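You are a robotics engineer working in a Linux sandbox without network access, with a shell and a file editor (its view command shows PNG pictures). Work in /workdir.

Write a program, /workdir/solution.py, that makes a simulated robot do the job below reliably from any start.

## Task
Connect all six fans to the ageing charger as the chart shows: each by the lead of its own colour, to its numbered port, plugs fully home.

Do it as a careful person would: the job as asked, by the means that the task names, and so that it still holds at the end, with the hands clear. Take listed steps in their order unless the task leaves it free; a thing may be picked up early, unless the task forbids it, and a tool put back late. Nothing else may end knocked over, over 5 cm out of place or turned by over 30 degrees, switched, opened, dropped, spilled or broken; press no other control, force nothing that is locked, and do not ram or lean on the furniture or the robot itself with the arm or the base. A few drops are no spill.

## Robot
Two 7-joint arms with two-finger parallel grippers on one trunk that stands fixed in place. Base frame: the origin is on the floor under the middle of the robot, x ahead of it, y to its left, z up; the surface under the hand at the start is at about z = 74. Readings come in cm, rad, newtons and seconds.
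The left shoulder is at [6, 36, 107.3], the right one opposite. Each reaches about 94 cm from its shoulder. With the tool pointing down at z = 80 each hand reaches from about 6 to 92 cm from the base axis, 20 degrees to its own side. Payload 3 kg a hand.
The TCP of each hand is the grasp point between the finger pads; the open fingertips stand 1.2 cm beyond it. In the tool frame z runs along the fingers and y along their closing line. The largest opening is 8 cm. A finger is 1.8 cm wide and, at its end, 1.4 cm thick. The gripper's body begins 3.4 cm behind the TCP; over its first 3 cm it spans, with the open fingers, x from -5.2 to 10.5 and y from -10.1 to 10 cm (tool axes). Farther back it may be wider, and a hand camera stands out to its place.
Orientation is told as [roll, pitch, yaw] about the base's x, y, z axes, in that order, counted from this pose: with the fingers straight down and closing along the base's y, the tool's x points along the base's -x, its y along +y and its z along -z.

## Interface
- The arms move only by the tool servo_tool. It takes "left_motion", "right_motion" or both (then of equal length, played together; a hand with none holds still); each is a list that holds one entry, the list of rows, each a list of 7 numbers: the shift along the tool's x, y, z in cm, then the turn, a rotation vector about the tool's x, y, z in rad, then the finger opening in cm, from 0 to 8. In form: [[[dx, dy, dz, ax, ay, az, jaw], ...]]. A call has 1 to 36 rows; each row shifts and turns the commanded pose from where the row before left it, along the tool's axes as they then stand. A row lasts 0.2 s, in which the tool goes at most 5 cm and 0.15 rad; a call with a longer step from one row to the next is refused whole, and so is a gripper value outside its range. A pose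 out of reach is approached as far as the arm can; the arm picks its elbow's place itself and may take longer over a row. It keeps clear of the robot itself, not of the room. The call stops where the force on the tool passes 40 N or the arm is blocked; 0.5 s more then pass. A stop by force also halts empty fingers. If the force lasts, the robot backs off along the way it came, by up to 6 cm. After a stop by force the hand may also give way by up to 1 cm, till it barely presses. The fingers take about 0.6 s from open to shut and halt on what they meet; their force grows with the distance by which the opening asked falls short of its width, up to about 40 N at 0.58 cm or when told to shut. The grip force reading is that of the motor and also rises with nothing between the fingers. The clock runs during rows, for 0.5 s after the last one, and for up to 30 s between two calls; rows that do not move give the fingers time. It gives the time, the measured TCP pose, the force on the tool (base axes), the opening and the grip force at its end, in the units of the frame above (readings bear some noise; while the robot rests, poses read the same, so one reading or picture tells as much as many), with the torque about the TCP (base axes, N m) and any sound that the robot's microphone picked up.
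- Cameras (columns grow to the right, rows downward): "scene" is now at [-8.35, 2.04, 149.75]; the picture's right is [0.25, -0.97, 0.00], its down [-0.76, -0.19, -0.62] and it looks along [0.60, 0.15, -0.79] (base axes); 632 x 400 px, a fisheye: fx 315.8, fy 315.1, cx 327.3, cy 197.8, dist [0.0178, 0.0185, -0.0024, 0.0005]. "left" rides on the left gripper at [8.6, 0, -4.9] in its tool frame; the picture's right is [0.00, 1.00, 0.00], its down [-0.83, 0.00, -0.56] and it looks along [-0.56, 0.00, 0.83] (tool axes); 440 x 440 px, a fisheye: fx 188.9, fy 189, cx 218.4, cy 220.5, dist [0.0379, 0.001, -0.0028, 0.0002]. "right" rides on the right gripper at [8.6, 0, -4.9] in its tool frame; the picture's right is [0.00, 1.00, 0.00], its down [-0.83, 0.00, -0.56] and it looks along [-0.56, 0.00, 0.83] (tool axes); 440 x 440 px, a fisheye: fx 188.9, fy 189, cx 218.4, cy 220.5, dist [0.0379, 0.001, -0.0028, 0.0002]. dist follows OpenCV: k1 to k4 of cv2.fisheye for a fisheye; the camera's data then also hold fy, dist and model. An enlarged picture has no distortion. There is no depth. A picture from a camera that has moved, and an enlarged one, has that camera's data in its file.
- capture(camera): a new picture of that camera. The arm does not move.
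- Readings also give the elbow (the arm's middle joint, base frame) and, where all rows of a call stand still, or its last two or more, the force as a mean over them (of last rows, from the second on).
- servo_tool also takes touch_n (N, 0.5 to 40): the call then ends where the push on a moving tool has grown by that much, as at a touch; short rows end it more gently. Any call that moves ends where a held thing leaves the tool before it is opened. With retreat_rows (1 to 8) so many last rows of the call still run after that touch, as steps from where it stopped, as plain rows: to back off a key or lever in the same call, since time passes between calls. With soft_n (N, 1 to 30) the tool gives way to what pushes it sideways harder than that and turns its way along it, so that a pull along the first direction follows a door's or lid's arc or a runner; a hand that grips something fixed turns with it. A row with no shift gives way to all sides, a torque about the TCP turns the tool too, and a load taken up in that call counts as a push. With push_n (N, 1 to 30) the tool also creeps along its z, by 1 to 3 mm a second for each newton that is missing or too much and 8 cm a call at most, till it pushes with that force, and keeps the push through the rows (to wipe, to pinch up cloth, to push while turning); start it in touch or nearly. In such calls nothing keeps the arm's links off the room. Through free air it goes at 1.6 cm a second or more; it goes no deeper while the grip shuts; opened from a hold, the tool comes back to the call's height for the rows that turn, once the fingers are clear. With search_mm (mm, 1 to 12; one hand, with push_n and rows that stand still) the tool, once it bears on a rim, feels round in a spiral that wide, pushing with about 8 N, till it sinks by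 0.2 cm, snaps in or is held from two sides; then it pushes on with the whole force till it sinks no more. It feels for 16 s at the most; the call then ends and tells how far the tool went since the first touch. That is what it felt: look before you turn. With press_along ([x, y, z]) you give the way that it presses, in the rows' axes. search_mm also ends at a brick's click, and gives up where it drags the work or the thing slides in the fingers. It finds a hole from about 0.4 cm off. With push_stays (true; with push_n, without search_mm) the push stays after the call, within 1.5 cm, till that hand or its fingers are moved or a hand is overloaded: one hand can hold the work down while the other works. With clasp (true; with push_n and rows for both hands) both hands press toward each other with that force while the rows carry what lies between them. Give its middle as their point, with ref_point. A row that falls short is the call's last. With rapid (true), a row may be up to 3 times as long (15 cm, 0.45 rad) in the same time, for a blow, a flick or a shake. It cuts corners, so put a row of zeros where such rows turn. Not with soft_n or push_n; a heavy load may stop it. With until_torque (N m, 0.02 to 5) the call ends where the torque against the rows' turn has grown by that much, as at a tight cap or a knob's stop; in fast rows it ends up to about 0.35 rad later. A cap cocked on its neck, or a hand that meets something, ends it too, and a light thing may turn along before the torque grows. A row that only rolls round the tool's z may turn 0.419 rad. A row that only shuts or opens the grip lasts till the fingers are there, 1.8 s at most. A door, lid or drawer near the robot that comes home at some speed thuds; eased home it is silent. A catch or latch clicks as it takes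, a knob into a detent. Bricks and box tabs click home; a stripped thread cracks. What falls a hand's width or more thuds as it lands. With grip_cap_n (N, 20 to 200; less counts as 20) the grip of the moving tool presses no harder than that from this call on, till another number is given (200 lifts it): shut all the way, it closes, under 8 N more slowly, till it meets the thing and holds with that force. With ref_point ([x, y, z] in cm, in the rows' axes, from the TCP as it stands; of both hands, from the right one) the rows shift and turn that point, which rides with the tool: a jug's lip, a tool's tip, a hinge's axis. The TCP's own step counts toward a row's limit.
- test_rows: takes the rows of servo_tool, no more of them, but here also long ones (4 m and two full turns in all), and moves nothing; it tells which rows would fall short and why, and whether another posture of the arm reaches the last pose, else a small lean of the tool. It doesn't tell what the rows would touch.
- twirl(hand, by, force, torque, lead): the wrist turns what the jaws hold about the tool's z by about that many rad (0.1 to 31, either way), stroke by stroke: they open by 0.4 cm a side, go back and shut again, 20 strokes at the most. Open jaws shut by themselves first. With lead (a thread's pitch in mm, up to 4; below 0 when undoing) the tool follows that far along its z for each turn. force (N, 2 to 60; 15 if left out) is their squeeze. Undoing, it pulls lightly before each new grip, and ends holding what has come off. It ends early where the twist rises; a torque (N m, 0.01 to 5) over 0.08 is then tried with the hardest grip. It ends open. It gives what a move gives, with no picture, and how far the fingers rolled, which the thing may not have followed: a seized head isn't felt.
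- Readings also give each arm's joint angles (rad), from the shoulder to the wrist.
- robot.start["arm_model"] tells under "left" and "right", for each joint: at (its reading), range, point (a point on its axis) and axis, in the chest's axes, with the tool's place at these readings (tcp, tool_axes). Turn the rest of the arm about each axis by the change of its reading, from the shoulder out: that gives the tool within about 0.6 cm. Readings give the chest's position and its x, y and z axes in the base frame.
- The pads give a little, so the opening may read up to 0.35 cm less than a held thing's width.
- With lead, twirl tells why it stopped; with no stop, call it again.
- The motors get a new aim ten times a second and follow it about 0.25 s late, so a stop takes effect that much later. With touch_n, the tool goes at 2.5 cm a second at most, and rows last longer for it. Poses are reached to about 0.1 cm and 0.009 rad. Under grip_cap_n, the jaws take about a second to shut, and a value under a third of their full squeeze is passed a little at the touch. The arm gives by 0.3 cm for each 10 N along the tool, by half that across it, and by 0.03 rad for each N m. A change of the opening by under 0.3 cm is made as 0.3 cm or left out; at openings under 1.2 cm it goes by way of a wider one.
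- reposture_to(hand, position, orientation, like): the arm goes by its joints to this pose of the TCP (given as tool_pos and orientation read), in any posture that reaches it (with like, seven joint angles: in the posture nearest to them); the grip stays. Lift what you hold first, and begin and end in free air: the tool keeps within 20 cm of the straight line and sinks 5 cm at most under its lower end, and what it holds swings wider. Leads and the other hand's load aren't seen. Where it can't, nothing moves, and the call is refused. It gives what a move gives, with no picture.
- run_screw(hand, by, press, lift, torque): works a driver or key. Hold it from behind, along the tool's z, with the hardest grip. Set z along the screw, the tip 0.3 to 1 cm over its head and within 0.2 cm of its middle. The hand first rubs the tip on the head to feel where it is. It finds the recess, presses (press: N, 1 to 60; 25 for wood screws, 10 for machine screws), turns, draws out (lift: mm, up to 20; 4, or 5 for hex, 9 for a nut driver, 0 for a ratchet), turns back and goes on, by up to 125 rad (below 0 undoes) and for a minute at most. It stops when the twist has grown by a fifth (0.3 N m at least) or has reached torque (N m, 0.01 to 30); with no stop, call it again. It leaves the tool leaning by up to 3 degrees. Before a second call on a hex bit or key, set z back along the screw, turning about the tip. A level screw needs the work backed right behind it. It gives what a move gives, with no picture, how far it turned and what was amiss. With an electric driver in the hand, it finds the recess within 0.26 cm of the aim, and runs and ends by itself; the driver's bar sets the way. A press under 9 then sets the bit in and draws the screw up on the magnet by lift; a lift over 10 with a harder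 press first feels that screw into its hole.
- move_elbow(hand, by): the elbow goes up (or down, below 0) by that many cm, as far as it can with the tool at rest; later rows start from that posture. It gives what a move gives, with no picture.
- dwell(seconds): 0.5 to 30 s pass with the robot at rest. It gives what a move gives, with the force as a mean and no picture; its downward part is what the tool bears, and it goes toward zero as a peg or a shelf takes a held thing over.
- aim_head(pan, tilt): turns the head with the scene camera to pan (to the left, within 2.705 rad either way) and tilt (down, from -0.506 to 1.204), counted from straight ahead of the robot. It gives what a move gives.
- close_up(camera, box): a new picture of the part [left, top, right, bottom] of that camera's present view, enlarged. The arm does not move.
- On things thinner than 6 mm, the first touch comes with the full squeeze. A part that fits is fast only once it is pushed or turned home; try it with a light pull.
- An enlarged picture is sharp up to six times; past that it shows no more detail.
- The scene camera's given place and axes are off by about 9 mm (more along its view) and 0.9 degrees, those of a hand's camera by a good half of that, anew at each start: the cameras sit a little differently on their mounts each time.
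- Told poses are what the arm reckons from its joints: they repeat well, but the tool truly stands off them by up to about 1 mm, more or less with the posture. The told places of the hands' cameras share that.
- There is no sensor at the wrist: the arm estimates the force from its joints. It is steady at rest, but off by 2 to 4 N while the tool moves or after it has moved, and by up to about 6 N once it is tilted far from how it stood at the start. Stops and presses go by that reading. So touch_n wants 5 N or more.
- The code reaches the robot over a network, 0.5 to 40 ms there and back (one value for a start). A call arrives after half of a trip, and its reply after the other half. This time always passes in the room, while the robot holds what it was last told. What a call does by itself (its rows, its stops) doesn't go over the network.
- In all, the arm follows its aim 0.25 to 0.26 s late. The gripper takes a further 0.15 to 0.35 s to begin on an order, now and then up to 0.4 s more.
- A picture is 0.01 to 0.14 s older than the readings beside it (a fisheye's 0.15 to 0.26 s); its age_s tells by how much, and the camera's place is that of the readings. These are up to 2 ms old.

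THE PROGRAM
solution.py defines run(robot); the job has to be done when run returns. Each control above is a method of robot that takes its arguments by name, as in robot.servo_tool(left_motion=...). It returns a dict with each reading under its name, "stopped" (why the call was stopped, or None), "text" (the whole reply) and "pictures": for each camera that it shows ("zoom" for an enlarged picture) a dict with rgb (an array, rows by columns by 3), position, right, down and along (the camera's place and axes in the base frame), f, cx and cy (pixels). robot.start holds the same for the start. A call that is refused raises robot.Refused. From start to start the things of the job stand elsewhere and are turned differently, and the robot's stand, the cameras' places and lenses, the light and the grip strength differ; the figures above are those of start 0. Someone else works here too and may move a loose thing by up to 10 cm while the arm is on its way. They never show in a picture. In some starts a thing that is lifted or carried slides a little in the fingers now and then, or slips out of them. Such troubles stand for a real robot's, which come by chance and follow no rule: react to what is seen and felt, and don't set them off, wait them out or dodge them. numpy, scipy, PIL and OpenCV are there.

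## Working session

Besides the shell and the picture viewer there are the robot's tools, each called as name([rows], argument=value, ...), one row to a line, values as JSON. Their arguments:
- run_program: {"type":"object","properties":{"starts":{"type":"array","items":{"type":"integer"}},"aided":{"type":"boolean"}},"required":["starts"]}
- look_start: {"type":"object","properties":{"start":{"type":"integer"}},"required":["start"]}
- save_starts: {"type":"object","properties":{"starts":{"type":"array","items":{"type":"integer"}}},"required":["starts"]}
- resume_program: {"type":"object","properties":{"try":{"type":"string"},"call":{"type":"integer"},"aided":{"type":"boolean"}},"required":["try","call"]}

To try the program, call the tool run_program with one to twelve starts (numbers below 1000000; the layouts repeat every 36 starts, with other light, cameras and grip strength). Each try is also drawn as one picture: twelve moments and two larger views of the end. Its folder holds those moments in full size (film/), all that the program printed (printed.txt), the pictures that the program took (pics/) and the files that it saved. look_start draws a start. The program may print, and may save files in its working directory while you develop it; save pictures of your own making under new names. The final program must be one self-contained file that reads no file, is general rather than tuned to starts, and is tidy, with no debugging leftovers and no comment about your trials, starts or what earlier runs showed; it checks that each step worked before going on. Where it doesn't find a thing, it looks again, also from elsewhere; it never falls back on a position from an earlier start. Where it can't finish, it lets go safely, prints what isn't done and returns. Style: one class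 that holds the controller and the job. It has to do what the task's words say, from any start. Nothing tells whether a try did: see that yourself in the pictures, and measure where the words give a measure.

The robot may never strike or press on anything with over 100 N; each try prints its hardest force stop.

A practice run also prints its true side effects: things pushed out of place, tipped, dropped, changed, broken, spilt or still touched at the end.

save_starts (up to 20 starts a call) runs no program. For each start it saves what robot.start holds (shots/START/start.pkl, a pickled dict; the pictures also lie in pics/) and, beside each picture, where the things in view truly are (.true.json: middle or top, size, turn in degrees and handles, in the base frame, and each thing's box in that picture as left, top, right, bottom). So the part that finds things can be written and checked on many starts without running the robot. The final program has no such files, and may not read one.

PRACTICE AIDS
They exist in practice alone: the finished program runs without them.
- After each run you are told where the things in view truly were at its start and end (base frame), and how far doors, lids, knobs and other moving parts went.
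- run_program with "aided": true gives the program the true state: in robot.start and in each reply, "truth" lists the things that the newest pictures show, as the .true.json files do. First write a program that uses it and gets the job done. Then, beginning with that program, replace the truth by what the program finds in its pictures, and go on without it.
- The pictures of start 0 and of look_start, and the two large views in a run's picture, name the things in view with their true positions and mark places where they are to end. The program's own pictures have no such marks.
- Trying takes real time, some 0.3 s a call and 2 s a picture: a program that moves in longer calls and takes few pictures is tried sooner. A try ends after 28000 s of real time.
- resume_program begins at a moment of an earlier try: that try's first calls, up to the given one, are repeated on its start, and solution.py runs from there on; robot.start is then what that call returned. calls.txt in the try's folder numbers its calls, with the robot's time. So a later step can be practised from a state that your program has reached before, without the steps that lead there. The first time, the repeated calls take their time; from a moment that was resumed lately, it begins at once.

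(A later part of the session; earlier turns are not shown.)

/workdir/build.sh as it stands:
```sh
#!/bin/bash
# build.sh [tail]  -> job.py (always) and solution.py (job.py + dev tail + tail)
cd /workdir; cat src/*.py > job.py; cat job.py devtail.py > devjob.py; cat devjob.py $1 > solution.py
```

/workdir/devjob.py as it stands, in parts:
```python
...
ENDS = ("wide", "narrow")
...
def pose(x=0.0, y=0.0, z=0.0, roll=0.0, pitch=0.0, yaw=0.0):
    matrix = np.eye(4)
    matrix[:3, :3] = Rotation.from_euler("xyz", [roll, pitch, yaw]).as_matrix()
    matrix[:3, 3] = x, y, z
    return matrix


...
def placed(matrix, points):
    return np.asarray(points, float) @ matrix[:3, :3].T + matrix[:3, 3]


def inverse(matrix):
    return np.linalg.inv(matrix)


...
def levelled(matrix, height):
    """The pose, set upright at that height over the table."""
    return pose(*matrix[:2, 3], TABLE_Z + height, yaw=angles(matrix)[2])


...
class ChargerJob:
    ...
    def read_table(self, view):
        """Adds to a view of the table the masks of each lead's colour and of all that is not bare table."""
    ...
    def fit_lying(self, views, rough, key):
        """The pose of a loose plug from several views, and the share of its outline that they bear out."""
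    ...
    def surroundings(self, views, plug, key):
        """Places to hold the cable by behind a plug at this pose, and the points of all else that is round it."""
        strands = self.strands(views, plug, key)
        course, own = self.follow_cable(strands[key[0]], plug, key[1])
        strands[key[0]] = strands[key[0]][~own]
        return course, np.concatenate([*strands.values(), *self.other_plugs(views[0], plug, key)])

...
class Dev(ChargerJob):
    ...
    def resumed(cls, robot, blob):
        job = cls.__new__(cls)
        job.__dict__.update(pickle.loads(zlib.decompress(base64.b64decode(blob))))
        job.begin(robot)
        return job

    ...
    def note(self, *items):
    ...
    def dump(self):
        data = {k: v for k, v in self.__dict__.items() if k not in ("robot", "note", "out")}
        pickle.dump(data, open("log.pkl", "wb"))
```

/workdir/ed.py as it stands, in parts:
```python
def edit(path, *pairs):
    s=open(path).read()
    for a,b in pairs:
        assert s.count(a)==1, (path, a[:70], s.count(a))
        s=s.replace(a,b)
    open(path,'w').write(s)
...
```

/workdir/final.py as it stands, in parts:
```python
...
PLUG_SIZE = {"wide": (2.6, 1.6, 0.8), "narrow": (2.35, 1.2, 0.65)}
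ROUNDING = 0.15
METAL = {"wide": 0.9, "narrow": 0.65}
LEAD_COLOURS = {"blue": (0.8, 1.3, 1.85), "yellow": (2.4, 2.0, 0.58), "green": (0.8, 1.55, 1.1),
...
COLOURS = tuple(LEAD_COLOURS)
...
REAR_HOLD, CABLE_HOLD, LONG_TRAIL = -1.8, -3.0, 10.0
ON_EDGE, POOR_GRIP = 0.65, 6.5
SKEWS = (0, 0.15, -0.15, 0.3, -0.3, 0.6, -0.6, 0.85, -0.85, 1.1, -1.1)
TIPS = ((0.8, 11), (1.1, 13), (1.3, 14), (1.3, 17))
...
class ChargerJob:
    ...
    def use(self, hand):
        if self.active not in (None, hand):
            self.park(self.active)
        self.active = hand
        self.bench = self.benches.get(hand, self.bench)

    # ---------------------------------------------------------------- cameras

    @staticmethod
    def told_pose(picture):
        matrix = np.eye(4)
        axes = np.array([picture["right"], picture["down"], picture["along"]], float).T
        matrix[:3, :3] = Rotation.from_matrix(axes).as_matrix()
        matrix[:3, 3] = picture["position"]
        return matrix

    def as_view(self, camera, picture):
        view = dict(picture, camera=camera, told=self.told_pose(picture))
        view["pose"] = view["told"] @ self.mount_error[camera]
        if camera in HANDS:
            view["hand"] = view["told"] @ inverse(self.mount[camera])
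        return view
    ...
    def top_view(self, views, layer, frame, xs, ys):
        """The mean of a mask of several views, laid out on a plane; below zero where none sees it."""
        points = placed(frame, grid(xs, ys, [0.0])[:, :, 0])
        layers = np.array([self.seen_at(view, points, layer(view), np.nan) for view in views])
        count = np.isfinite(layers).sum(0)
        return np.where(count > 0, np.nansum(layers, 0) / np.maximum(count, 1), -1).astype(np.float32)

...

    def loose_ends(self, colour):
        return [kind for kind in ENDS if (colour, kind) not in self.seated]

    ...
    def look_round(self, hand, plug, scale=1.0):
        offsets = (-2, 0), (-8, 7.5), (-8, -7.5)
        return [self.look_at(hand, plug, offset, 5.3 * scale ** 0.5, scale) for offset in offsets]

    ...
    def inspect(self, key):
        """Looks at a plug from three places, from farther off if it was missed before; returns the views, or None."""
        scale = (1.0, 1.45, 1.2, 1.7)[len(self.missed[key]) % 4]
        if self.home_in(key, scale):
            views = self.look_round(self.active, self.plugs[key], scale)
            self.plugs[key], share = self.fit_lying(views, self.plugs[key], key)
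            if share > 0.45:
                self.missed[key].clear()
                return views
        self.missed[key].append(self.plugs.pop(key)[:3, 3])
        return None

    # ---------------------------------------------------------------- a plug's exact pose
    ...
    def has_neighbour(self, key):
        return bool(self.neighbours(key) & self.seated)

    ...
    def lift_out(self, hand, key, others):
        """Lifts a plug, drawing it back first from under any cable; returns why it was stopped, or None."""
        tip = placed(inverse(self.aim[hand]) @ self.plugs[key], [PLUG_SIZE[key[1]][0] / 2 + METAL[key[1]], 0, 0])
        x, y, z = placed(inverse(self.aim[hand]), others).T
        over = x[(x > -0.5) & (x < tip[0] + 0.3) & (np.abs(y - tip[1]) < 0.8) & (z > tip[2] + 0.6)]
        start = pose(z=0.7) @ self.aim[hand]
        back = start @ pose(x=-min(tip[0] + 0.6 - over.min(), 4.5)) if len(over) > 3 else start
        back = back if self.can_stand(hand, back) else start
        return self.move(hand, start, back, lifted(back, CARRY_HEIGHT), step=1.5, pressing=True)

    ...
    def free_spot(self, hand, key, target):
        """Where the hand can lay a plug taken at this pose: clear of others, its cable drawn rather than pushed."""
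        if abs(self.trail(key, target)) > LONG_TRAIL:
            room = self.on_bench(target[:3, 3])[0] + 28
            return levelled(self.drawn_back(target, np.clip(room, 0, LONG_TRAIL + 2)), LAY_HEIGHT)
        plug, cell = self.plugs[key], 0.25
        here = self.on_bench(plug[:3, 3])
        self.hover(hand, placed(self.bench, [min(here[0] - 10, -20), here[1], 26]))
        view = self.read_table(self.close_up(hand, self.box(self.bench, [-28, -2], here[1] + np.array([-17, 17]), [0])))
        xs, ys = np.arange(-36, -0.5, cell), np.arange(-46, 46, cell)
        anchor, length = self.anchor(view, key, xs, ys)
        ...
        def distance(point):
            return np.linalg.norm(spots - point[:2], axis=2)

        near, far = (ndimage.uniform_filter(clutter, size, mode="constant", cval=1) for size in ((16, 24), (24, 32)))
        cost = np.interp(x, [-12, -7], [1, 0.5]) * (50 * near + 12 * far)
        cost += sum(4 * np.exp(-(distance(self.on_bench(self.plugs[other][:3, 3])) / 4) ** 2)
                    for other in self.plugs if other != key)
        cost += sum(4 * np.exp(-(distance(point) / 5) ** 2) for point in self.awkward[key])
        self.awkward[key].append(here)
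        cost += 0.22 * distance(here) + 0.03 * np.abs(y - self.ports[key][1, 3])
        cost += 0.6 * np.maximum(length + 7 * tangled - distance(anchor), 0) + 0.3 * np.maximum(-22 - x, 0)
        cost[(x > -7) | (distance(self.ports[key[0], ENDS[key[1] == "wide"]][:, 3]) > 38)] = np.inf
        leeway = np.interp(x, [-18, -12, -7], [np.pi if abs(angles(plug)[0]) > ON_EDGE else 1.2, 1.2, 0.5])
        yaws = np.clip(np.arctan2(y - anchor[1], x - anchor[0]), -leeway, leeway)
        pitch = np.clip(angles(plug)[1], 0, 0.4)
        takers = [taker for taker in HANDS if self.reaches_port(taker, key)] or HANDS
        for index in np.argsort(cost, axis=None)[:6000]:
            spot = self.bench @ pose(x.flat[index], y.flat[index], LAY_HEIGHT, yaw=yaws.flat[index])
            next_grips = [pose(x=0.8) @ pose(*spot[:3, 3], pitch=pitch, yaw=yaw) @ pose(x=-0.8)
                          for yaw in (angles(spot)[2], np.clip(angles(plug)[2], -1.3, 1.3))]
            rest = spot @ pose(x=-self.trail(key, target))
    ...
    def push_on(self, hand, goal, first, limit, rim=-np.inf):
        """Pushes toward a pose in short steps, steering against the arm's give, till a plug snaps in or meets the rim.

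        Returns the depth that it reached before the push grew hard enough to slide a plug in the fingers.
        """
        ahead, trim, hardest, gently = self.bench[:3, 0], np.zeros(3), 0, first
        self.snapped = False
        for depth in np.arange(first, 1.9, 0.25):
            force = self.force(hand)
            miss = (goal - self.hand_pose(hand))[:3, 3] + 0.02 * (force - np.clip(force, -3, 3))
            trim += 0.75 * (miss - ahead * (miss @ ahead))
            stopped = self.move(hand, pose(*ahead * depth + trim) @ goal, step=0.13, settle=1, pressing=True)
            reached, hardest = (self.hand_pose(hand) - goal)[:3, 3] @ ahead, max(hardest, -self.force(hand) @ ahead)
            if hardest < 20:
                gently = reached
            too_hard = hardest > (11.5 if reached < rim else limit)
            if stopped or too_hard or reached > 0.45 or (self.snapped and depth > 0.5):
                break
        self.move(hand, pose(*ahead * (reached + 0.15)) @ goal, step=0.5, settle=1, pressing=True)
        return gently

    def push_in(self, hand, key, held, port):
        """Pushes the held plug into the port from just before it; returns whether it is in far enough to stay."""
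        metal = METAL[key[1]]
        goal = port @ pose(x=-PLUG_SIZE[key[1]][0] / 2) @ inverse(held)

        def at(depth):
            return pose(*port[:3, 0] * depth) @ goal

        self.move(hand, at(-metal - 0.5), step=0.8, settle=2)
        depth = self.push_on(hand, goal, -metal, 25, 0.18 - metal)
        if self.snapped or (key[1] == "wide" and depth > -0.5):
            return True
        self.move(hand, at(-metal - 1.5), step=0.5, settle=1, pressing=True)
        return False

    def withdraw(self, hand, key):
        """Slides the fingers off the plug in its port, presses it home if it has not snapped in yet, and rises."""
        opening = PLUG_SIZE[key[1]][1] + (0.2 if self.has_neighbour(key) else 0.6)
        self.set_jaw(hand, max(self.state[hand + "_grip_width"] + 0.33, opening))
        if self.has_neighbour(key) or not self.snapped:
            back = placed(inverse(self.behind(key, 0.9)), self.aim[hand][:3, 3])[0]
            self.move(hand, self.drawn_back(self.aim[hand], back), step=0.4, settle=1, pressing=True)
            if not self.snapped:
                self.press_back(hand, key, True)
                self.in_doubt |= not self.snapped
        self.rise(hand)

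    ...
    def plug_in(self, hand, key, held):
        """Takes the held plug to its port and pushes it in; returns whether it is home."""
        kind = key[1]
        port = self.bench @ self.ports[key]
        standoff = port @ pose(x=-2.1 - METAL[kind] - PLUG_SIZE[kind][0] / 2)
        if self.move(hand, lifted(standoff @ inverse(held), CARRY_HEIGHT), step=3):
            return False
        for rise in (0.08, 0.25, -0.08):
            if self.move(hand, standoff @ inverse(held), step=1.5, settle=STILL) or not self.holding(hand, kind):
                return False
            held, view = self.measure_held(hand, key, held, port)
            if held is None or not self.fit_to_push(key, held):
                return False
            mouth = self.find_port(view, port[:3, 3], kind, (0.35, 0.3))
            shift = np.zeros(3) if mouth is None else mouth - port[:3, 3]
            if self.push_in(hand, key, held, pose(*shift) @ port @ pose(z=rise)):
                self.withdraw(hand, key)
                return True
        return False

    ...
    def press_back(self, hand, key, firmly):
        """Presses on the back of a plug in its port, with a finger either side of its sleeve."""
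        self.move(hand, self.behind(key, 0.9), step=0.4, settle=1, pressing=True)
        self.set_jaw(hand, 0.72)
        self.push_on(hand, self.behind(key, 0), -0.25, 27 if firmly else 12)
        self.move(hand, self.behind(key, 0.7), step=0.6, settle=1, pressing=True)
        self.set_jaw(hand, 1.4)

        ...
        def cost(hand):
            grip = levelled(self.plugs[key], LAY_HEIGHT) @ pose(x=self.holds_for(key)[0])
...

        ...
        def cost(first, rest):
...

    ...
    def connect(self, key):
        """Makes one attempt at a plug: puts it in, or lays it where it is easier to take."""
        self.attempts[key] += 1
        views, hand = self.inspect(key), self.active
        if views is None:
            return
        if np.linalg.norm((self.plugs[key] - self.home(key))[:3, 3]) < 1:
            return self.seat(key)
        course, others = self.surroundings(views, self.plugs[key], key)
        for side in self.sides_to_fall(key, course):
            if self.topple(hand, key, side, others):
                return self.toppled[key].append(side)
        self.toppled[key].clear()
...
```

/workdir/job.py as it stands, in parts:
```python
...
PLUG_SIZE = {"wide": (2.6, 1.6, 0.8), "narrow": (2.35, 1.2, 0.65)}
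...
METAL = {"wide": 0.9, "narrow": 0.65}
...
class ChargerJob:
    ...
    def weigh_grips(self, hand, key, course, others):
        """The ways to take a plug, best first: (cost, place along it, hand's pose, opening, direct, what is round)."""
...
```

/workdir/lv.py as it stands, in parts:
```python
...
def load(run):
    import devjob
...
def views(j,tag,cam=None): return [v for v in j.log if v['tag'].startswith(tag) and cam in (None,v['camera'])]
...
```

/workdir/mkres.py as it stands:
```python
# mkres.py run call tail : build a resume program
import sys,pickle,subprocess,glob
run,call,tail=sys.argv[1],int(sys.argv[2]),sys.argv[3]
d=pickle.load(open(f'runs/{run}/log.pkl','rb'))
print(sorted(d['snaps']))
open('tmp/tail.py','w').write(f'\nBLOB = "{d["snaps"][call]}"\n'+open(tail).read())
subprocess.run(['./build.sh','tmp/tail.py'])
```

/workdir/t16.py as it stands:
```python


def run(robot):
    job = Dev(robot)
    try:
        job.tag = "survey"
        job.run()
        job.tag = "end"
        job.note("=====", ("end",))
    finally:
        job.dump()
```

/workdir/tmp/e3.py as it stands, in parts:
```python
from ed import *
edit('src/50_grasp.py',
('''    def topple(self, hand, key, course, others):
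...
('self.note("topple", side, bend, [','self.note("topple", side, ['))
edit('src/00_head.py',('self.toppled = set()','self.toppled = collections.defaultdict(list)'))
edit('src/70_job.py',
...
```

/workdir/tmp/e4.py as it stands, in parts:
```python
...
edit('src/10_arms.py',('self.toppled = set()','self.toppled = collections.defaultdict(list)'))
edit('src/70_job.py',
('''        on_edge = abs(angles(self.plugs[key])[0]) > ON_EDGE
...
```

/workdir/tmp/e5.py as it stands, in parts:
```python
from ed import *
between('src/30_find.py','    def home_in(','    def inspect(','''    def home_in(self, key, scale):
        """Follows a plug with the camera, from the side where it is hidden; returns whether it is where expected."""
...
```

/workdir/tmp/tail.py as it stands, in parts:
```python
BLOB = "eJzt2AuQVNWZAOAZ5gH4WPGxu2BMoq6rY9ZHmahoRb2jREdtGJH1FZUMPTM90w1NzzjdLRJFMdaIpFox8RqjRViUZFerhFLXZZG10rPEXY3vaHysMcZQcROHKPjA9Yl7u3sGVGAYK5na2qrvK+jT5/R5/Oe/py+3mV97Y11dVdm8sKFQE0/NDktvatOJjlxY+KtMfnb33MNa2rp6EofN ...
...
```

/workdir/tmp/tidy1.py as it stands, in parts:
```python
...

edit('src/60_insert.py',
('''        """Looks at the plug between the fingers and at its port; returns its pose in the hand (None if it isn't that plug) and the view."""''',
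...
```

```bash
cd /workdir && cat tmp/collect.py tmp/choices.py | head -70; ls -la tmp/*.pkl; cat > tmp/un1.py <<'EOF'
import lv,dev,numpy as np,devjob
from devjob import *
j=lv.load('079_start1868'); j.note=lambda *a: None
i=next(i for i,v in enumerate(j.log) if v['call']==646); views=j.log[i-2:i+1]; v=views[-1]
key=v['key']; plug=v['plug']; j.seated=v['seated']; j.plugs={key:plug}; j.bench=v['bench']
course,others=j.surroundings(views,plug,key)
tip=placed(levelled(plug,0),[1.175+.65,0,0]); print('tip z',placed(plug,[1.175+.65,0,0])[2]-74)
p=placed(inverse(levelled(plug,0)),others)
s=p[(p[:,0]>-1.5)&(p[:,0]<2.3)&(abs(p[:,1])<0.9)]
print(len(s)); print(s[::3].round(2))
EOF
PYTHONPATH=$PYTHONPATH:. python3 tmp/un1.py
```

```text
# gather (plug, course, others) for all logged grips with cost > 0.8
import sys,re,glob,pickle
from multiprocessing import Pool
from lv import *
from devjob import *
def one(d):
    run=d[5:]; out=[]
    t=open(d+'/notes.txt').read()
    calls=[int(c) for c,cost in re.findall(r"#(\d+) grip \(np.float64\(([\d.]+)\)",t) if float(cost)>0.6]
    if not calls: return out
    j=load(run); j.note=lambda *a:None
    for call in calls:
        idx=[i for i,v in enumerate(j.log) if v['call']==call]
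        if not idx or 'plug' not in j.log[idx[0]]: continue
        idx=idx[0]; v=j.log[idx]; vs=j.log[idx-2:idx+1]
        key,plug=v['key'],v['plug']; j.seated=v['seated']; j.bench=v['bench']
        j.plugs={key:plug}
        for w in vs: j.read_table(w)
        course,others=j.surroundings(vs,plug,key)
        out.append(dict(run=run,call=call,key=key,plug=plug,seated=j.seated,bench=j.bench,hand=v['camera'],course=course,others=others,ports=j.ports,shoulders=j.shoulders))
    return out
if __name__=='__main__':
    ds=[d for d in sorted(glob.glob('runs/0*_start*')) if int(d[5:8]) in (45,61,68,70) and glob.glob(d+'/log.pkl')]
    with Pool(4) as p: res=sum(p.map(one,ds),[])
    pickle.dump(res,open('tmp/gripcases.pkl','wb')); print(len(ds),len(res))
import sys
from lv import *
from devjob import *
def setup(run,call):
    j=load(run); j.note=lambda *a:None
    idx=[i for i,v in enumerate(j.log) if v['call']==call][0]
    v=j.log[idx]; vs=j.log[idx-2:idx+1]
    key,plug=v['key'],v['plug']; j.seated=v['seated']; j.bench=v['bench']
    j.plugs={key:plug}; j.barred=collections.defaultdict(list)
    j.active=v['camera']
    for w in vs: j.read_table(w)
    return j,vs,key,plug
def table(j,hand,key,course,others,n=8,f=lambda hit:min(6*hit,3+hit)):
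    low = others[others[:, 2] < j.plugs[key][2, 3] + PLUG_SIZE[key[1]][2] / 2 + 0.25]
    ch=[]
    for along,cost,target,across,direct in j.grips(hand,key,course):
        x,y,z=placed(inverse(target),low).T
        beside=(np.abs(x)<FINGER_WIDTH/2+0.05)&(z>-FINGER_TIP-0.08)
        for play in (0.4,0.22):
            hit=(beside&(np.abs(y)<across/2+play+FINGER_THICKNESS)).sum()*CELL**2
            inside=(beside&(np.abs(y)<across/2+play)).sum()*CELL**2
            ch.append((round(cost+f(hit)+0.2*(play<0.3),2),round(cost,2),round(hit,2),round(inside,2),along,round(target[2,3]-TABLE_Z-FINGER_TIP,2),round(angles(inverse(j.plugs[key])@target)[2],2),play,bool(direct)))
    ch.sort()
    for c in ch[:n]: print('   ',[float(x) for x in c])
if __name__=='__main__':
  for a in sys.argv[1:]:
    run,call=a.split(':')
    j,vs,key,plug=setup(run,int(call))
    course,others=j.surroundings(vs,plug,key)
    print(a,key,len(course))
    table(j,j.active,key,course,others,5)
    print('  --')
    table(j,j.active,key,course,others,5,lambda hit:min(9*hit,4+hit))
-rw-r--r-- 1 agent agent 167783221 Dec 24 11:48 tmp/fans.pkl
-rw-r--r-- 1 agent agent   4420225 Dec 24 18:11 tmp/gripcases.pkl
-rw-r--r-- 1 agent agent   6514040 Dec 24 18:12 tmp/gripchoices.pkl
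-rw-r--r-- 1 agent agent  91067254 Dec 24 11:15 tmp/scenes.pklTraceback (most recent call last):
  File "/workdir/tmp/un1.py", line 6, in <module>
    course,others=j.surroundings(views,plug,key)
                  ~~~~~~~~~~~~~~^^^^^^^^^^^^^^^^
  File "/workdir/devjob.py", line 873, in surroundings
    strands = self.strands(views, plug, key)
  File "/workdir/devjob.py", line 830, in strands
    label = np.pad(self.labels(view, plug, key), 1, constant_values=UNSEEN)
                   ~~~~~~~~~~~^^^^^^^^^^^^^^^^^
  File "/workdir/devjob.py", line 564, in labels
    masks = np.array([view["masks"][colour] for colour in COLOURS])
                      ~~~~^^^^^^^^^
KeyError: 'masks'
```

```bash
cd /workdir && sed -i 's/^course,others=/[j.read_table(w) for w in views]\ncourse,others=/' tmp/un1.py && cat >> tmp/un1.py <<'EOF'
import pickle,collections
cases=pickle.load(open('tmp/gripcases.pkl','rb'))
cnt=collections.Counter()
for c in cases:
    j.__dict__.update(ports=c['ports'],shoulders=c['shoulders'],seated=c['seated'],bench=c['bench'],plugs={c['key']:c['plug']},barred=collections.defaultdict(list))
    ch=j.weigh_grips(c['hand'],c['key'],c['course'],c['others'])
    if not ch: continue
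    aim=ch[0][2]; key=c['key']
    tip = placed(inverse(aim) @ c['plug'], [PLUG_SIZE[key[1]][0] / 2 + METAL[key[1]], 0, 0])
    x, y, z = placed(inverse(aim), c['others']).T
    old = ((x > -0.5) & (x < tip[0] + 0.3) & (np.abs(y - tip[1]) < 0.8) & (z > tip[2] + 0.6)).sum()>3
    u,v,w=placed(inverse(c['plug']),c['others']).T
    L=PLUG_SIZE[key[1]][0]/2
    new=((u>0)&(u<L+METAL[key[1]])&(abs(v)<0.4)&(w>0.1)).sum()>3
    low = ((x > -0.5) & (x < tip[0] + 0.3) & (np.abs(y - tip[1]) < 0.8) & (z > tip[2] + 0.25)).sum()>3
    cnt[int(old),int(low),int(new)]+=1
print(len(cases),cnt)
EOF
PYTHONPATH=$PYTHONPATH:. python3 tmp/un1.py
```

```text
tip z 0.2599237551461613
44
[[-1.42 -0.36  1.78]
 [ 1.22 -0.72  0.42]
 [ 1.34 -0.72  0.58]
 [ 1.34 -0.36  0.34]
 [ 1.46 -0.72  0.58]
 [ 1.46 -0.36  0.58]
 [ 1.58 -0.48  0.58]
 [ 1.58 -0.12  0.58]
 [ 1.58  0.24  0.42]
 [ 1.7   0.    0.74]
 [ 1.7   0.36  0.66]
 [ 1.7   0.72  0.82]
 [ 1.82  0.36  0.74]
 [ 1.82  0.72  0.82]
 [ 1.94  0.72  0.74]]
264 Counter({(0, 0, 0): 187, (1, 1, 1): 37, (1, 1, 0): 24, (0, 0, 1): 10, (0, 1, 0): 5, (0, 1, 1): 1})
```

```bash
cd /workdir && for r in 045 061 068 070 074; do echo $r $(ls -d runs/${r}_* | wc -l); done; grep -B3 "heard pop" runs/0[4-7]*/notes.txt | grep -v "^--" | cut -c6-170 | tail -90; grep -c " lay " runs/0{45,61,68,70,74}_*/notes.txt | awk -F: '{s+=$2} END {print s " lays"}'
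```

```text
045 12
061 12
068 12
070 8
074 12
042_start154/notes.txt-706 #549 down [ 0.02  -0.055 -0.042] [ 0.026 -0.067  0.022]
042_start154/notes.txt-707 #550 took 0.31 [ 2.996 -0.163 -2.371]
042_start154/notes.txt-707 #550 unhook -4.5
042_start154/notes.txt:710 #551 heard pop
045_start379/notes.txt-943 #696 down [ 0.097 -0.012  0.006] [ 0.031  0.006 -0.036]
045_start379/notes.txt-944 #697 took 0.24 [ 4.872  0.805 -2.012]
045_start379/notes.txt-944 #697 unhook -4.5
045_start379/notes.txt:946 #698 heard pop
061_start406/notes.txt-493 #377 lay [-16.557  -6.443   1.4  ] 0.953
061_start406/notes.txt-502 #384 pads [0. 0.]
061_start406/notes.txt-502 #384 ===== ('white', 'wide') 128.28 139.71
061_start406/notes.txt:510 #389 heard pop
068_start515/notes.txt-386 #298 took 0.14 [ 0.458  0.    -0.627]
068_start515/notes.txt-386 #298 unhook -1.127
068_start515/notes.txt-388 #299 lay [-12.111 -11.154   1.4  ] -0.765
068_start515/notes.txt:396 #300 heard pop
072_start105/notes.txt-527 #404 grip (np.float64(14.82), -6.0, np.float64(3.27), np.float64(1.32), False, array([ 1.076, -0.255, -0.246]))
072_start105/notes.txt-530 #406 anchor [-10.5  -5. ] 18.0 True
072_start105/notes.txt-530 #406 entry [-1.  1.]
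072_start105/notes.txt:541 #412 heard pop
072_start105/notes.txt-1304 #920 mouth [-0.   -0.07  0.11]
072_start105/notes.txt-1307 #922 step -0.65 [-0.688 -0.013 -0.027] 0.001 [-3.8 -1.2 -0.5] False
072_start105/notes.txt-1308 #923 step -0.4 [-0.458  0.047 -0.023] 0.001 [-3.7 -2.2 -0.5] False
072_start105/notes.txt:1309 #924 heard pop
073_start105/notes.txt-542 #417 grip (np.float64(5.9), -4.0, np.float64(2.22), np.float64(5.66), False, array([ 0.856,  0.728, -0.878]))
073_start105/notes.txt-546 #419 anchor [-19.25   6.5 ] 18.0 True
073_start105/notes.txt-546 #419 entry [0. 0.]
073_start105/notes.txt:565 #435 heard pop
074_start118/notes.txt-833 #648 took 0.26 [ 5.918  0.262 -0.957]
074_start118/notes.txt-833 #648 unhook -0.0
074_start118/notes.txt-835 #649 lay [-16.348 -26.442   1.4  ] 1.034
074_start118/notes.txt:838 #650 heard pop
074_start55/notes.txt-508 #380 down [ 0.013  0.024 -0.063] [-0.039 -0.051  0.045]
074_start55/notes.txt-509 #381 took 1.65 [ 1.833 -0.002 -0.706]
074_start55/notes.txt-509 #381 unhook 0.0
074_start55/notes.txt:512 #383 heard pop
079_start1868/notes.txt-886 #652 took 1.11 [ 1.382 -0.357 -1.327]
079_start1868/notes.txt-886 #652 unhook 0.0
079_start1868/notes.txt-888 #653 lay [-22.638 -24.358   1.4  ] -1.2
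079_start1868/notes.txt:891 #654 heard pop
079_start1868/notes.txt-897 #659 pads [0. 0.]
079_start1868/notes.txt:901 #660 heard pop
079_start1868/notes.txt-1119 #815 took 0.22 [ 3.701  0.575 -2.119]
079_start1868/notes.txt-1119 #815 unhook 0.0
079_start1868/notes.txt-1120 #816 lay [-15.111 -24.274   1.4  ] -0.601
079_start1868/notes.txt:1128 #817 heard pop
238 lays
```

```bash
cd /workdir && cat > tmp/id1.py <<'EOF'
import sys,re,glob,pickle,time
from multiprocessing import Pool
from lv import *
from devjob import *
def one(d):
    run=d[5:]; out=[]
    t=open(d+'/notes.txt').read()
    cases=[(int(c),(col,kind),float(s),[float(x) for x in p.split()],[float(x) for x in a.split()]) for c,col,kind,s,p,a in re.findall(r"#(\d+) inspect \('(\w+)', '(\w+)'\) \w+ ([\d.]+) \[(.*?)\] \[(.*?)\]",t) if 0.2<float(s)<0.85]
    if not cases: return out
    j=load(run); j.note=lambda *a:None
    for call,key,s,p,a in cases:
        idx=[i for i,v in enumerate(j.log) if v['call']<=call][-1]
        v=j.log[idx]; vs=j.log[idx-2:idx+1]; j.seated=set(); j.bench=v['bench']
        for w in vs: j.read_table(w)
        rough=pose(*placed(j.bench,[p[0],p[1],0.5]),yaw=a[2])
        sh={k:round(j.fit_lying(vs,rough,(key[0],k))[1],2) for k in ENDS}
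        print(run,call,key,s,sh,flush=True)
if __name__=='__main__':
    ds=[d for d in sorted(glob.glob('runs/0*_start*')) if int(d[5:8]) in (68,70,74,79) and glob.glob(d+'/log.pkl')]
    with Pool(2) as p: p.map(one,ds[::-1],chunksize=1)
EOF
PYTHONPATH=$PYTHONPATH:. timeout 500 python3 tmp/id1.py 2>&1 | sed 's/np.float64//g'
```

```text
074_start91 130 ('white', 'wide') 0.846 {'wide': (0.85), 'narrow': (0.63)}
079_start1868 323 ('purple', 'narrow') 0.822 {'wide': (0.24), 'narrow': (0.83)}
079_start1868 354 ('purple', 'wide') 0.748 {'wide': (0.75), 'narrow': (0.5)}
074_start91 372 ('blue', 'narrow') 0.75 {'wide': (0.48), 'narrow': (0.75)}
079_start1868 695 ('pink', 'wide') 0.82 {'wide': (0.82), 'narrow': (0.53)}
074_start55 162 ('white', 'wide') 0.845 {'wide': (0.85), 'narrow': (0.58)}
079_start1868 809 ('pink', 'narrow') 0.65 {'wide': (0.37), 'narrow': (0.56)}
074_start55 377 ('pink', 'wide') 0.821 {'wide': (0.82), 'narrow': (0.5)}
079_start1868 895 ('pink', 'narrow') 0.651 {'wide': (1.0), 'narrow': (0.66)}
074_start55 474 ('blue', 'narrow') 0.736 {'wide': (0.49), 'narrow': (0.73)}
079_start1868 914 ('pink', 'narrow') 0.631 {'wide': (1.0), 'narrow': (0.64)}
074_start190 388 ('white', 'wide') 0.812 {'wide': (0.82), 'narrow': (0.57)}
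079_start1868 933 ('pink', 'narrow') 0.671 {'wide': (1.0), 'narrow': (0.66)}
074_start172 316 ('white', 'wide') 0.837 {'wide': (0.83), 'narrow': (0.45)}
079_start1868 983 ('pink', 'narrow') 0.662 {'wide': (1.0), 'narrow': (0.61)}
079_start1868 1058 ('pink', 'narrow') 0.613 {'wide': (1.0), 'narrow': (0.61)}
074_start118 385 ('white', 'wide') 0.801 {'wide': (0.8), 'narrow': (0.58)}
079_start1868 1097 ('pink', 'narrow') 0.658 {'wide': (0.99), 'narrow': (0.66)}
070_start67 233 ('blue', 'wide') 0.832 {'wide': (0.84), 'narrow': (0.54)}
079_start1868 1115 ('pink', 'narrow') 0.563 {'wide': (0.99), 'narrow': (0.57)}
070_start64 295 ('yellow', 'wide') 0.833 {'wide': (0.82), 'narrow': (0.46)}
070_start105 530 ('green', 'narrow') 0.843 {'wide': (0.53), 'narrow': (0.86)}
068_start658 542 ('green', 'wide') 0.825 {'wide': (0.81), 'narrow': (0.48)}
070_start105 635 ('green', 'narrow') 0.712 {'wide': (0.49), 'narrow': (0.73)}
070_start105 644 ('green', 'narrow') 0.667 {'wide': (0.47), 'narrow': (0.68)}
068_start622 400 ('white', 'wide') 0.699 {'wide': (0.7), 'narrow': (0.54)}
070_start105 688 ('green', 'narrow') 0.704 {'wide': (0.44), 'narrow': (0.68)}
070_start105 697 ('green', 'narrow') 0.694 {'wide': (0.48), 'narrow': (0.7)}
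068_start586 382 ('white', 'wide') 0.782 {'wide': (0.79), 'narrow': (0.46)}
070_start105 792 ('green', 'narrow') 0.539 {'wide': (0.66), 'narrow': (0.68)}
068_start559 224 ('blue', 'narrow') 0.661 {'wide': (0.47), 'narrow': (0.66)}
068_start550 146 ('white', 'narrow') 0.81 {'wide': (0.65), 'narrow': (0.81)}
068_start559 257 ('pink', 'wide') 0.82 {'wide': (0.82), 'narrow': (0.46)}
068_start523 194 ('blue', 'wide') 0.791 {'wide': (0.79), 'narrow': (0.56)}
068_start559 441 ('green', 'wide') 0.814 {'wide': (0.81), 'narrow': (0.47)}
068_start515 292 ('purple', 'narrow') 0.455 {'wide': (0.72), 'narrow': (0.86)}
068_start514 374 ('white', 'wide') 0.774 {'wide': (0.77), 'narrow': (0.52)}
```

```bash
cd /workdir && ls -ld --time-style=full-iso runs/07[4-9]_* | awk '{print $7, $9}' | sed 's/\..* / /' | awk '{split($2,a,"_"); if (a[1]!=p) print; p=a[1]}'; cat > tmp/e6.py <<'EOF'
from ed import edit
edit('src/00_head.py',
 ('ON_EDGE, POOR_GRIP = 0.65, 6.5\n', 'ON_EDGE, POOR_GRIP, HARD_PUSH = 0.65, 6.5, 20\n'),
 ('ROUNDING = 0.15\n', 'ROUNDING, SLACK_LENGTH = 0.15, 48\n'))
edit('src/30_find.py',
 ('''        """Looks at a plug from three places, from farther off if it was missed before; returns the views, or None."""
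''', '''        """Looks at a plug from three places, from farther off if it was missed before.

        Returns which end of its lead it proves to be, and the views (None if it isn't there).
        """
'''),
 ('''            views = self.look_round(self.active, self.plugs[key], scale)
            self.plugs[key], share = self.fit_lying(views, self.plugs[key], key)
''', '''            rough, twin = self.plugs[key], self.other_end(key)
            views = self.look_round(self.active, rough, scale)
            self.plugs[key], share = self.fit_lying(views, rough, key)
            if share < 0.75 and twin not in self.seated and (fit := self.fit_lying(views, rough, twin))[1] > 0.88:
                del self.plugs[key]
                key, (self.plugs[twin], share) = twin, fit
'''),
 ('''                return views
        self.missed[key].append(self.plugs.pop(key)[:3, 3])
        return None
''', '''                return key, views
        self.missed[key].append(self.plugs.pop(key)[:3, 3])
        return key, None
'''),
 ('''    def loose_ends(self, colour):
''', '''    @staticmethod
    def other_end(key):
        return key[0], ENDS[key[1] == "wide"]

    def loose_ends(self, colour):
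'''))
edit('src/50_grasp.py',
 ('(z > tip[2] + 0.6)]', '(z > tip[2] + 0.25)]'),
 ('''        cost[(x > -7) | (distance(self.ports[key[0], ENDS[key[1] == "wide"]][:, 3]) > 38)] = np.inf
''', '''        for colour in itertools.filterfalse(self.loose_ends, COLOURS):
            lead = self.top_view([view], lambda _: view["masks"][colour], self.bench @ pose(z=0.5), xs, ys) > 0.5
            if lead[distance(here) < 3].any():
                cost += np.maximum(sum(distance(self.ports[colour, kind][:, 3]) for kind in ENDS) - SLACK_LENGTH, 0)
        cost[(x > -7) | (distance(self.ports[self.other_end(key)][:, 3]) > 38)] = np.inf
'''),
 ('''        """Where the hand can lay a plug taken at this pose: clear of others, its cable drawn rather than pushed."""
''', '''        """Where the hand can lay a plug taken at this pose.

        The spot is clear of other leads, draws the plug's cable rather than pushes it, and leaves a connected lead
        slack if that should be dragged along.
        """
'''))
edit('src/60_insert.py',
 ('''        Returns the depth that it reached before the push grew hard enough to slide a plug in the fingers.
''', '''        Returns the depth that it reached before the push grew hard enough to slide a plug in the fingers, and the
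        hardest push.
'''),
 ('if hardest < 20:', 'if hardest < HARD_PUSH:'),
 ('        return gently\n', '        return gently, hardest\n'),
 ('''        """Pushes the held plug into the port from just before it; returns whether it is in far enough to stay."""
''', '''        """Pushes the held plug into the port from just before it; returns whether it could be left there."""
'''),
 ('''        depth = self.push_on(hand, goal, -metal, 25, 0.18 - metal)
        if self.snapped or (key[1] == "wide" and depth > -0.5):
''', '''        depth, hardest = self.push_on(hand, goal, -metal, 25, 0.18 - metal)
        if self.snapped or (key[1] == "wide" and depth > -0.5):
            self.withdraw(hand, key, self.snapped and hardest < HARD_PUSH)
'''),
 ('''    def withdraw(self, hand, key):
        """Slides the fingers off the plug in its port, presses it home if it has not snapped in yet, and rises."""
''', '''    def withdraw(self, hand, key, eased_in):
        """Slides the fingers off the plug in its port, presses it home unless it snapped in with ease, and rises."""
'''),
 ('''        if self.has_neighbour(key) or not self.snapped:
''', '''        if self.has_neighbour(key) or not eased_in:
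'''),
 ('''            if not self.snapped:
                self.press_back(hand, key, True)
                self.in_doubt |= not self.snapped
''', '''            if not eased_in:
                snapped_before = self.snapped
                self.press_back(hand, key, True)
                self.in_doubt |= not (snapped_before or self.snapped)
'''),
 ('''pose(z=rise)):
                self.withdraw(hand, key)
''', '''pose(z=rise)):
'''))
edit('src/70_job.py',
 ('''        views, hand = self.inspect(key), self.active
''', '''        (key, views), hand = self.inspect(key), self.active
'''))
EOF
PYTHONPATH=$PYTHONPATH:. python3 tmp/e6.py && python3 mkfinal.py && diff tmp/final_v14.py final.py; cat t5.py t6.py | head -60
```

```text
19:31:25 runs/074_start106
19:52:24 runs/075_start1017
20:14:56 runs/076_start1165
20:39:19 runs/077_start1609
21:03:28 runs/078_start1868
21:45:44 runs/079_start1868
const INTER_LINEAR
const TCP
const INTER_AREA
const TM_CCORR
const MORPH_CLOSE
1507 lines; longest 120 ; over 130: 0
29c29
< ROUNDING = 0.15
---
> ROUNDING, SLACK_LENGTH = 0.15, 48
59c59
< ON_EDGE, POOR_GRIP = 0.65, 6.5
---
> ON_EDGE, POOR_GRIP, HARD_PUSH = 0.65, 6.5, 20
622a623,626
>     @staticmethod
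>     def other_end(key):
>         return key[0], ENDS[key[1] == "wide"]
> 
674c678,681
<         """Looks at a plug from three places, from farther off if it was missed before; returns the views, or None."""
---
>         """Looks at a plug from three places, from farther off if it was missed before.
> 
>         Returns which end of its lead it proves to be, and the views (None if it isn't there).
>         """
677,678c684,689
<             views = self.look_round(self.active, self.plugs[key], scale)
<             self.plugs[key], share = self.fit_lying(views, self.plugs[key], key)
---
>             rough, twin = self.plugs[key], self.other_end(key)
>             views = self.look_round(self.active, rough, scale)
>             self.plugs[key], share = self.fit_lying(views, rough, key)
>             if share < 0.75 and twin not in self.seated and (fit := self.fit_lying(views, rough, twin))[1] > 0.88:
>                 del self.plugs[key]
>                 key, (self.plugs[twin], share) = twin, fit
681c692
<                 return views
---
>                 return key, views
683c694
<         return None
---
>         return key, None
1050c1061
<         over = x[(x > -0.5) & (x < tip[0] + 0.3) & (np.abs(y - tip[1]) < 0.8) & (z > tip[2] + 0.6)]
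---
>         over = x[(x > -0.5) & (x < tip[0] + 0.3) & (np.abs(y - tip[1]) < 0.8) & (z > tip[2] + 0.25)]
1110c1121,1125
<         """Where the hand can lay a plug taken at this pose: clear of others, its cable drawn rather than pushed."""
---
>         """Where the hand can lay a plug taken at this pose.
> 
>         The spot is clear of other leads, draws the plug's cable rather than pushes it, and leaves a connected lead
>         slack if that should be dragged along.
>         """
1138c1153,1157
<         cost[(x > -7) | (distance(self.ports[key[0], ENDS[key[1] == "wide"]][:, 3]) > 38)] = np.inf
---
>         for colour in itertools.filterfalse(self.loose_ends, COLOURS):
>             lead = self.top_view([view], lambda _: view["masks"][colour], self.bench @ pose(z=0.5), xs, ys) > 0.5
>             if lead[distance(here) < 3].any():
>                 cost += np.maximum(sum(distance(self.ports[colour, kind][:, 3]) for kind in ENDS) - SLACK_LENGTH, 0)
>         cost[(x > -7) | (distance(self.ports[self.other_end(key)][:, 3]) > 38)] = np.inf
1204c1223,1224
<         Returns the depth that it reached before the push grew hard enough to slide a plug in the fingers.
---
>         Returns the depth that it reached before the push grew hard enough to slide a plug in the fingers, and the
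>         hardest push.
1214c1234
<             if hardest < 20:
---
>             if hardest < HARD_PUSH:
1220c1240
<         return gently
---
>         return gently, hardest
1223c1243
<         """Pushes the held plug into the port from just before it; returns whether it is in far enough to stay."""
---
>         """Pushes the held plug into the port from just before it; returns whether it could be left there."""
1231c1251
<         depth = self.push_on(hand, goal, -metal, 25, 0.18 - metal)
---
>         depth, hardest = self.push_on(hand, goal, -metal, 25, 0.18 - metal)
1232a1253
>             self.withdraw(hand, key, self.snapped and hardest < HARD_PUSH)
1237,1238c1258,1259
<     def withdraw(self, hand, key):
<         """Slides the fingers off the plug in its port, presses it home if it has not snapped in yet, and rises."""
---
>     def withdraw(self, hand, key, eased_in):
>         """Slides the fingers off the plug in its port, presses it home unless it snapped in with ease, and rises."""
1241c1262
<         if self.has_neighbour(key) or not self.snapped:
---
>         if self.has_neighbour(key) or not eased_in:
1244c1265,1266
<             if not self.snapped:
---
>             if not eased_in:
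>                 snapped_before = self.snapped
1246c1268
<                 self.in_doubt |= not self.snapped
---
>                 self.in_doubt |= not (snapped_before or self.snapped)
1269d1290
<                 self.withdraw(hand, key)
1403c1424
<         views, hand = self.inspect(key), self.active
---
>         (key, views), hand = self.inspect(key), self.active


def run(robot):
    job = Dev.resumed(robot, BLOB)
    try:
        hand = "left"
        job.use(hand)
        job.set_jaw(hand, 2.5)
        for yaw, xs in ((0, (2.2, 2.8, 3.4, 4.0, 4.6, 5.2)), (0.3, (3.0, 3.8, 4.6, 5.4)), (0.6, (4, 5, 6, 7))):
            for x in xs:
                job.move(hand, job.bench @ pose(-x, 0, 5.5 + 2 * (yaw == 0 and x == 2.2), yaw=yaw), step=3, settle=1)
                stopped = job.move(hand, job.bench @ pose(-x, 0, 1.5, yaw=yaw), step=0.4, touch_n=6, settle=1)
                job.note("yaw", yaw, "x", x, placed(inverse(job.bench), job.hand_pose(hand)[:3, 3]), job.force(hand), bool(stopped))
                job.move(hand, job.raised(hand, 5.5), step=3)
    finally:
        job.dump()


def run(robot):
    job = Dev.resumed(robot, BLOB)
    hand = "left"
    job.aim[hand] = job.hand_pose(hand)
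    job.jaw[hand] = job.state["left_grip_width"]
    try:
        job.let_go(hand)
    finally:
        job.dump()
```

```bash
cd /workdir && grep -l "job.run()" t*.py; cat t4.py; cat > t17.py <<'EOF'


def run(robot):
    job = Dev.resumed(robot, BLOB)
    job.survey = lambda: True
    try:
        job.run()
        job.note("=====", ("end",))
    finally:
        job.dump()
EOF
python3 mkres.py 079_start1868 638 t17.py | tail -1 | cut -c1-100
```

```text
t16.py
t3.py
t7.py


class X(Dev):
    def push_in(self, hand, key, held, port):
        metal = METAL[key[1]]

        def at(depth):
            return port @ pose(x=depth - metal - PLUG_SIZE[key[1]][0] / 2) @ inverse(held)

        self.move(hand, at(-0.5), step=0.8, settle=2)
        lag = pose(*(at(-0.5) - self.hand_pose(hand))[:3, 3] * [0, 1, 1])
        self.note("lag", lag[:3, 3])
        for d in np.arange(-0.3, 2.3, 0.17):
            st = self.move(hand, lag @ at(d), step=0.2, settle=2, pressing=True)
            r = inverse(at(0)) @ self.hand_pose(hand)
            self.note("cmd", d, r[:3, 3], angles(r), self.force(hand), self.state.get("heard"))
            if st: break
        self.measure_held(hand, key, held, port)
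        raise StopIteration


def run(robot):
    job = X.resumed(robot, BLOB)
    try:
        job.connect(("blue", "wide"))
    except StopIteration:
        pass
    job.dump()
[33, 60, 87, 115, 142, 169, 201, 234, 263, 284, 312, 337, 346, 372, 399, 428, 464, 502, 542, 570, 59
```

resume_program(try="079_start1868", call=638)

```text
start 1868: the program crashed; ended at 1050 s after 124 calls; force stops 0; side effects: none; picture: runs/080_start1868/film.png
truly, at the start (base frame, cm): blue charge lead middle [52.0, 31.4, 74.2]; blue wide plug middle [65.8, 29.4, 74.4], turned -90.0 degrees; blue narrow plug middle [65.8, 33.4, 74.4], turned -90.0 degrees; yellow charge lead middle [50.9, 10.4, 74.2]; yellow wide plug middle [64.1, 14.8, 74.4], turned -63.0 degrees; yellow narrow plug middle [62.3, 18.4, 74.4], turned -63.0 degrees; green charge lead middle [49.7, -2.2, 74.3]; green wide plug middle [62.5, 3.0, 74.4], turned -64.0 degrees; green narrow plug middle [60.6, 6.4, 74.4], turned -59.0 degrees; purple charge lead middle [50.2, -6.1, 74.4]; purple wide plug middle [64.2, -3.7, 74.4], turned -90.0 degrees; purple narrow plug middle [63.7, -7.7, 74.4], turned -86.0 degrees; white charge lead middle [49.8, -11.8, 74.3]; white wide plug middle [63.7, -12.0, 74.4], turned -100.0 degrees; white narrow plug middle [63.1, -16.0, 74.4], turned -100.0 degrees; pink charge lead middle [47.3, -26.4, 74.2]
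truly, at the end (base frame, cm): blue charge lead middle [59.6, 18.8, 76.1]; blue wide plug middle [71.8, 6.5, 78.0], turned -90.0 degrees; blue narrow plug middle [71.9, 30.4, 79.0], turned -90.0 degrees; yellow charge lead middle [59.6, 12.1, 76.0]; yellow wide plug middle [71.7, 0.5, 78.0], turned -90.0 degrees; yellow narrow plug middle [71.9, 23.4, 79.0], turned -90.0 degrees; green charge lead middle [62.2, 5.4, 75.9]; green wide plug middle [71.7, 9.4, 78.0], turned -88.0 degrees; green narrow plug middle [71.9, 16.4, 79.0], turned -89.0 degrees; purple charge lead middle [62.6, -4.0, 75.6]; purple wide plug middle [71.7, -5.6, 78.0], turned -86.0 degrees; purple narrow plug middle [71.9, -12.5, 79.0], turned -90.0 degrees; white charge lead middle [60.5, -7.2, 75.9]; white wide plug middle [71.7, 3.4, 78.0], turned -88.0 degrees; white narrow plug middle [71.9, -19.5, 79.0], turned -90.0 degrees; pink charge lead middle [59.6, -15.1, 76.1]
All six fans are connected as the chart shows.
Traceback (most recent call last):
  File "solution.py", line 1600, in run
    job.dump()
    ~~~~~~~~^^
  File "solution.py", line 1588, in dump
    pickle.dump(data, open("log.pkl", "wb"))
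    ~~~~~~~~~~~^^^^^^^^^^^^^^^^^^^^^^^^^^^^^
AttributeError: Can't get local object 'run.<locals>.<lambda>'
```

```bash
cd /workdir && python3 brief.py 080_start1868 | cut -c1-260; ./build.sh t16.py; python3 -c "
for s in (69,177,24,181,557,1868,361,365,384,190,406,118): print(s%36,end=' ')
print([2052+k+36*i for i,k in enumerate((33,24,1,17,32,5,10,23,12,9,19,33))], 2052%36)"
```

```text
## 080_start1868
#638 purple N [#640 home in True [-20.301 -18.212 0.5 ]] R s0.93 @-20.3 -18.2 0.6 rpy -0.1 0.2 -2.0 | g 3.1 -1.8 0.7 INDIRECT skew0.6 anchor -16 -12 7 down 0.02 -0.04 0.14 w0.44 | lay -19.4 -24.6 -1.2
#660 purple N [#662 home in True [-17.75 -25.35 0.5 ]] R s1.00 @-17.8 -25.4 0.7 rpy 0.0 0.3 -1.7 | g 0.3 -0.8 0.7 skew0.1 entry -0.0 -0.0 w1.11 | h s1.00 0.58 -1.02 rpy -0.00 -0.03 0.00 | p 0.16 0.15 16N ok 
     #702 seat blue w s1.00 -0.14 -0.02 -0.03 -0.00 -0.01 [press bluw 0.07] [press yelw 0.15]
#762 end
33 33 24 1 17 32 1 5 24 10 10 10 [2085, 2112, 2125, 2177, 2228, 2237, 2278, 2327, 2352, 2385, 2431, 2481] 0
```

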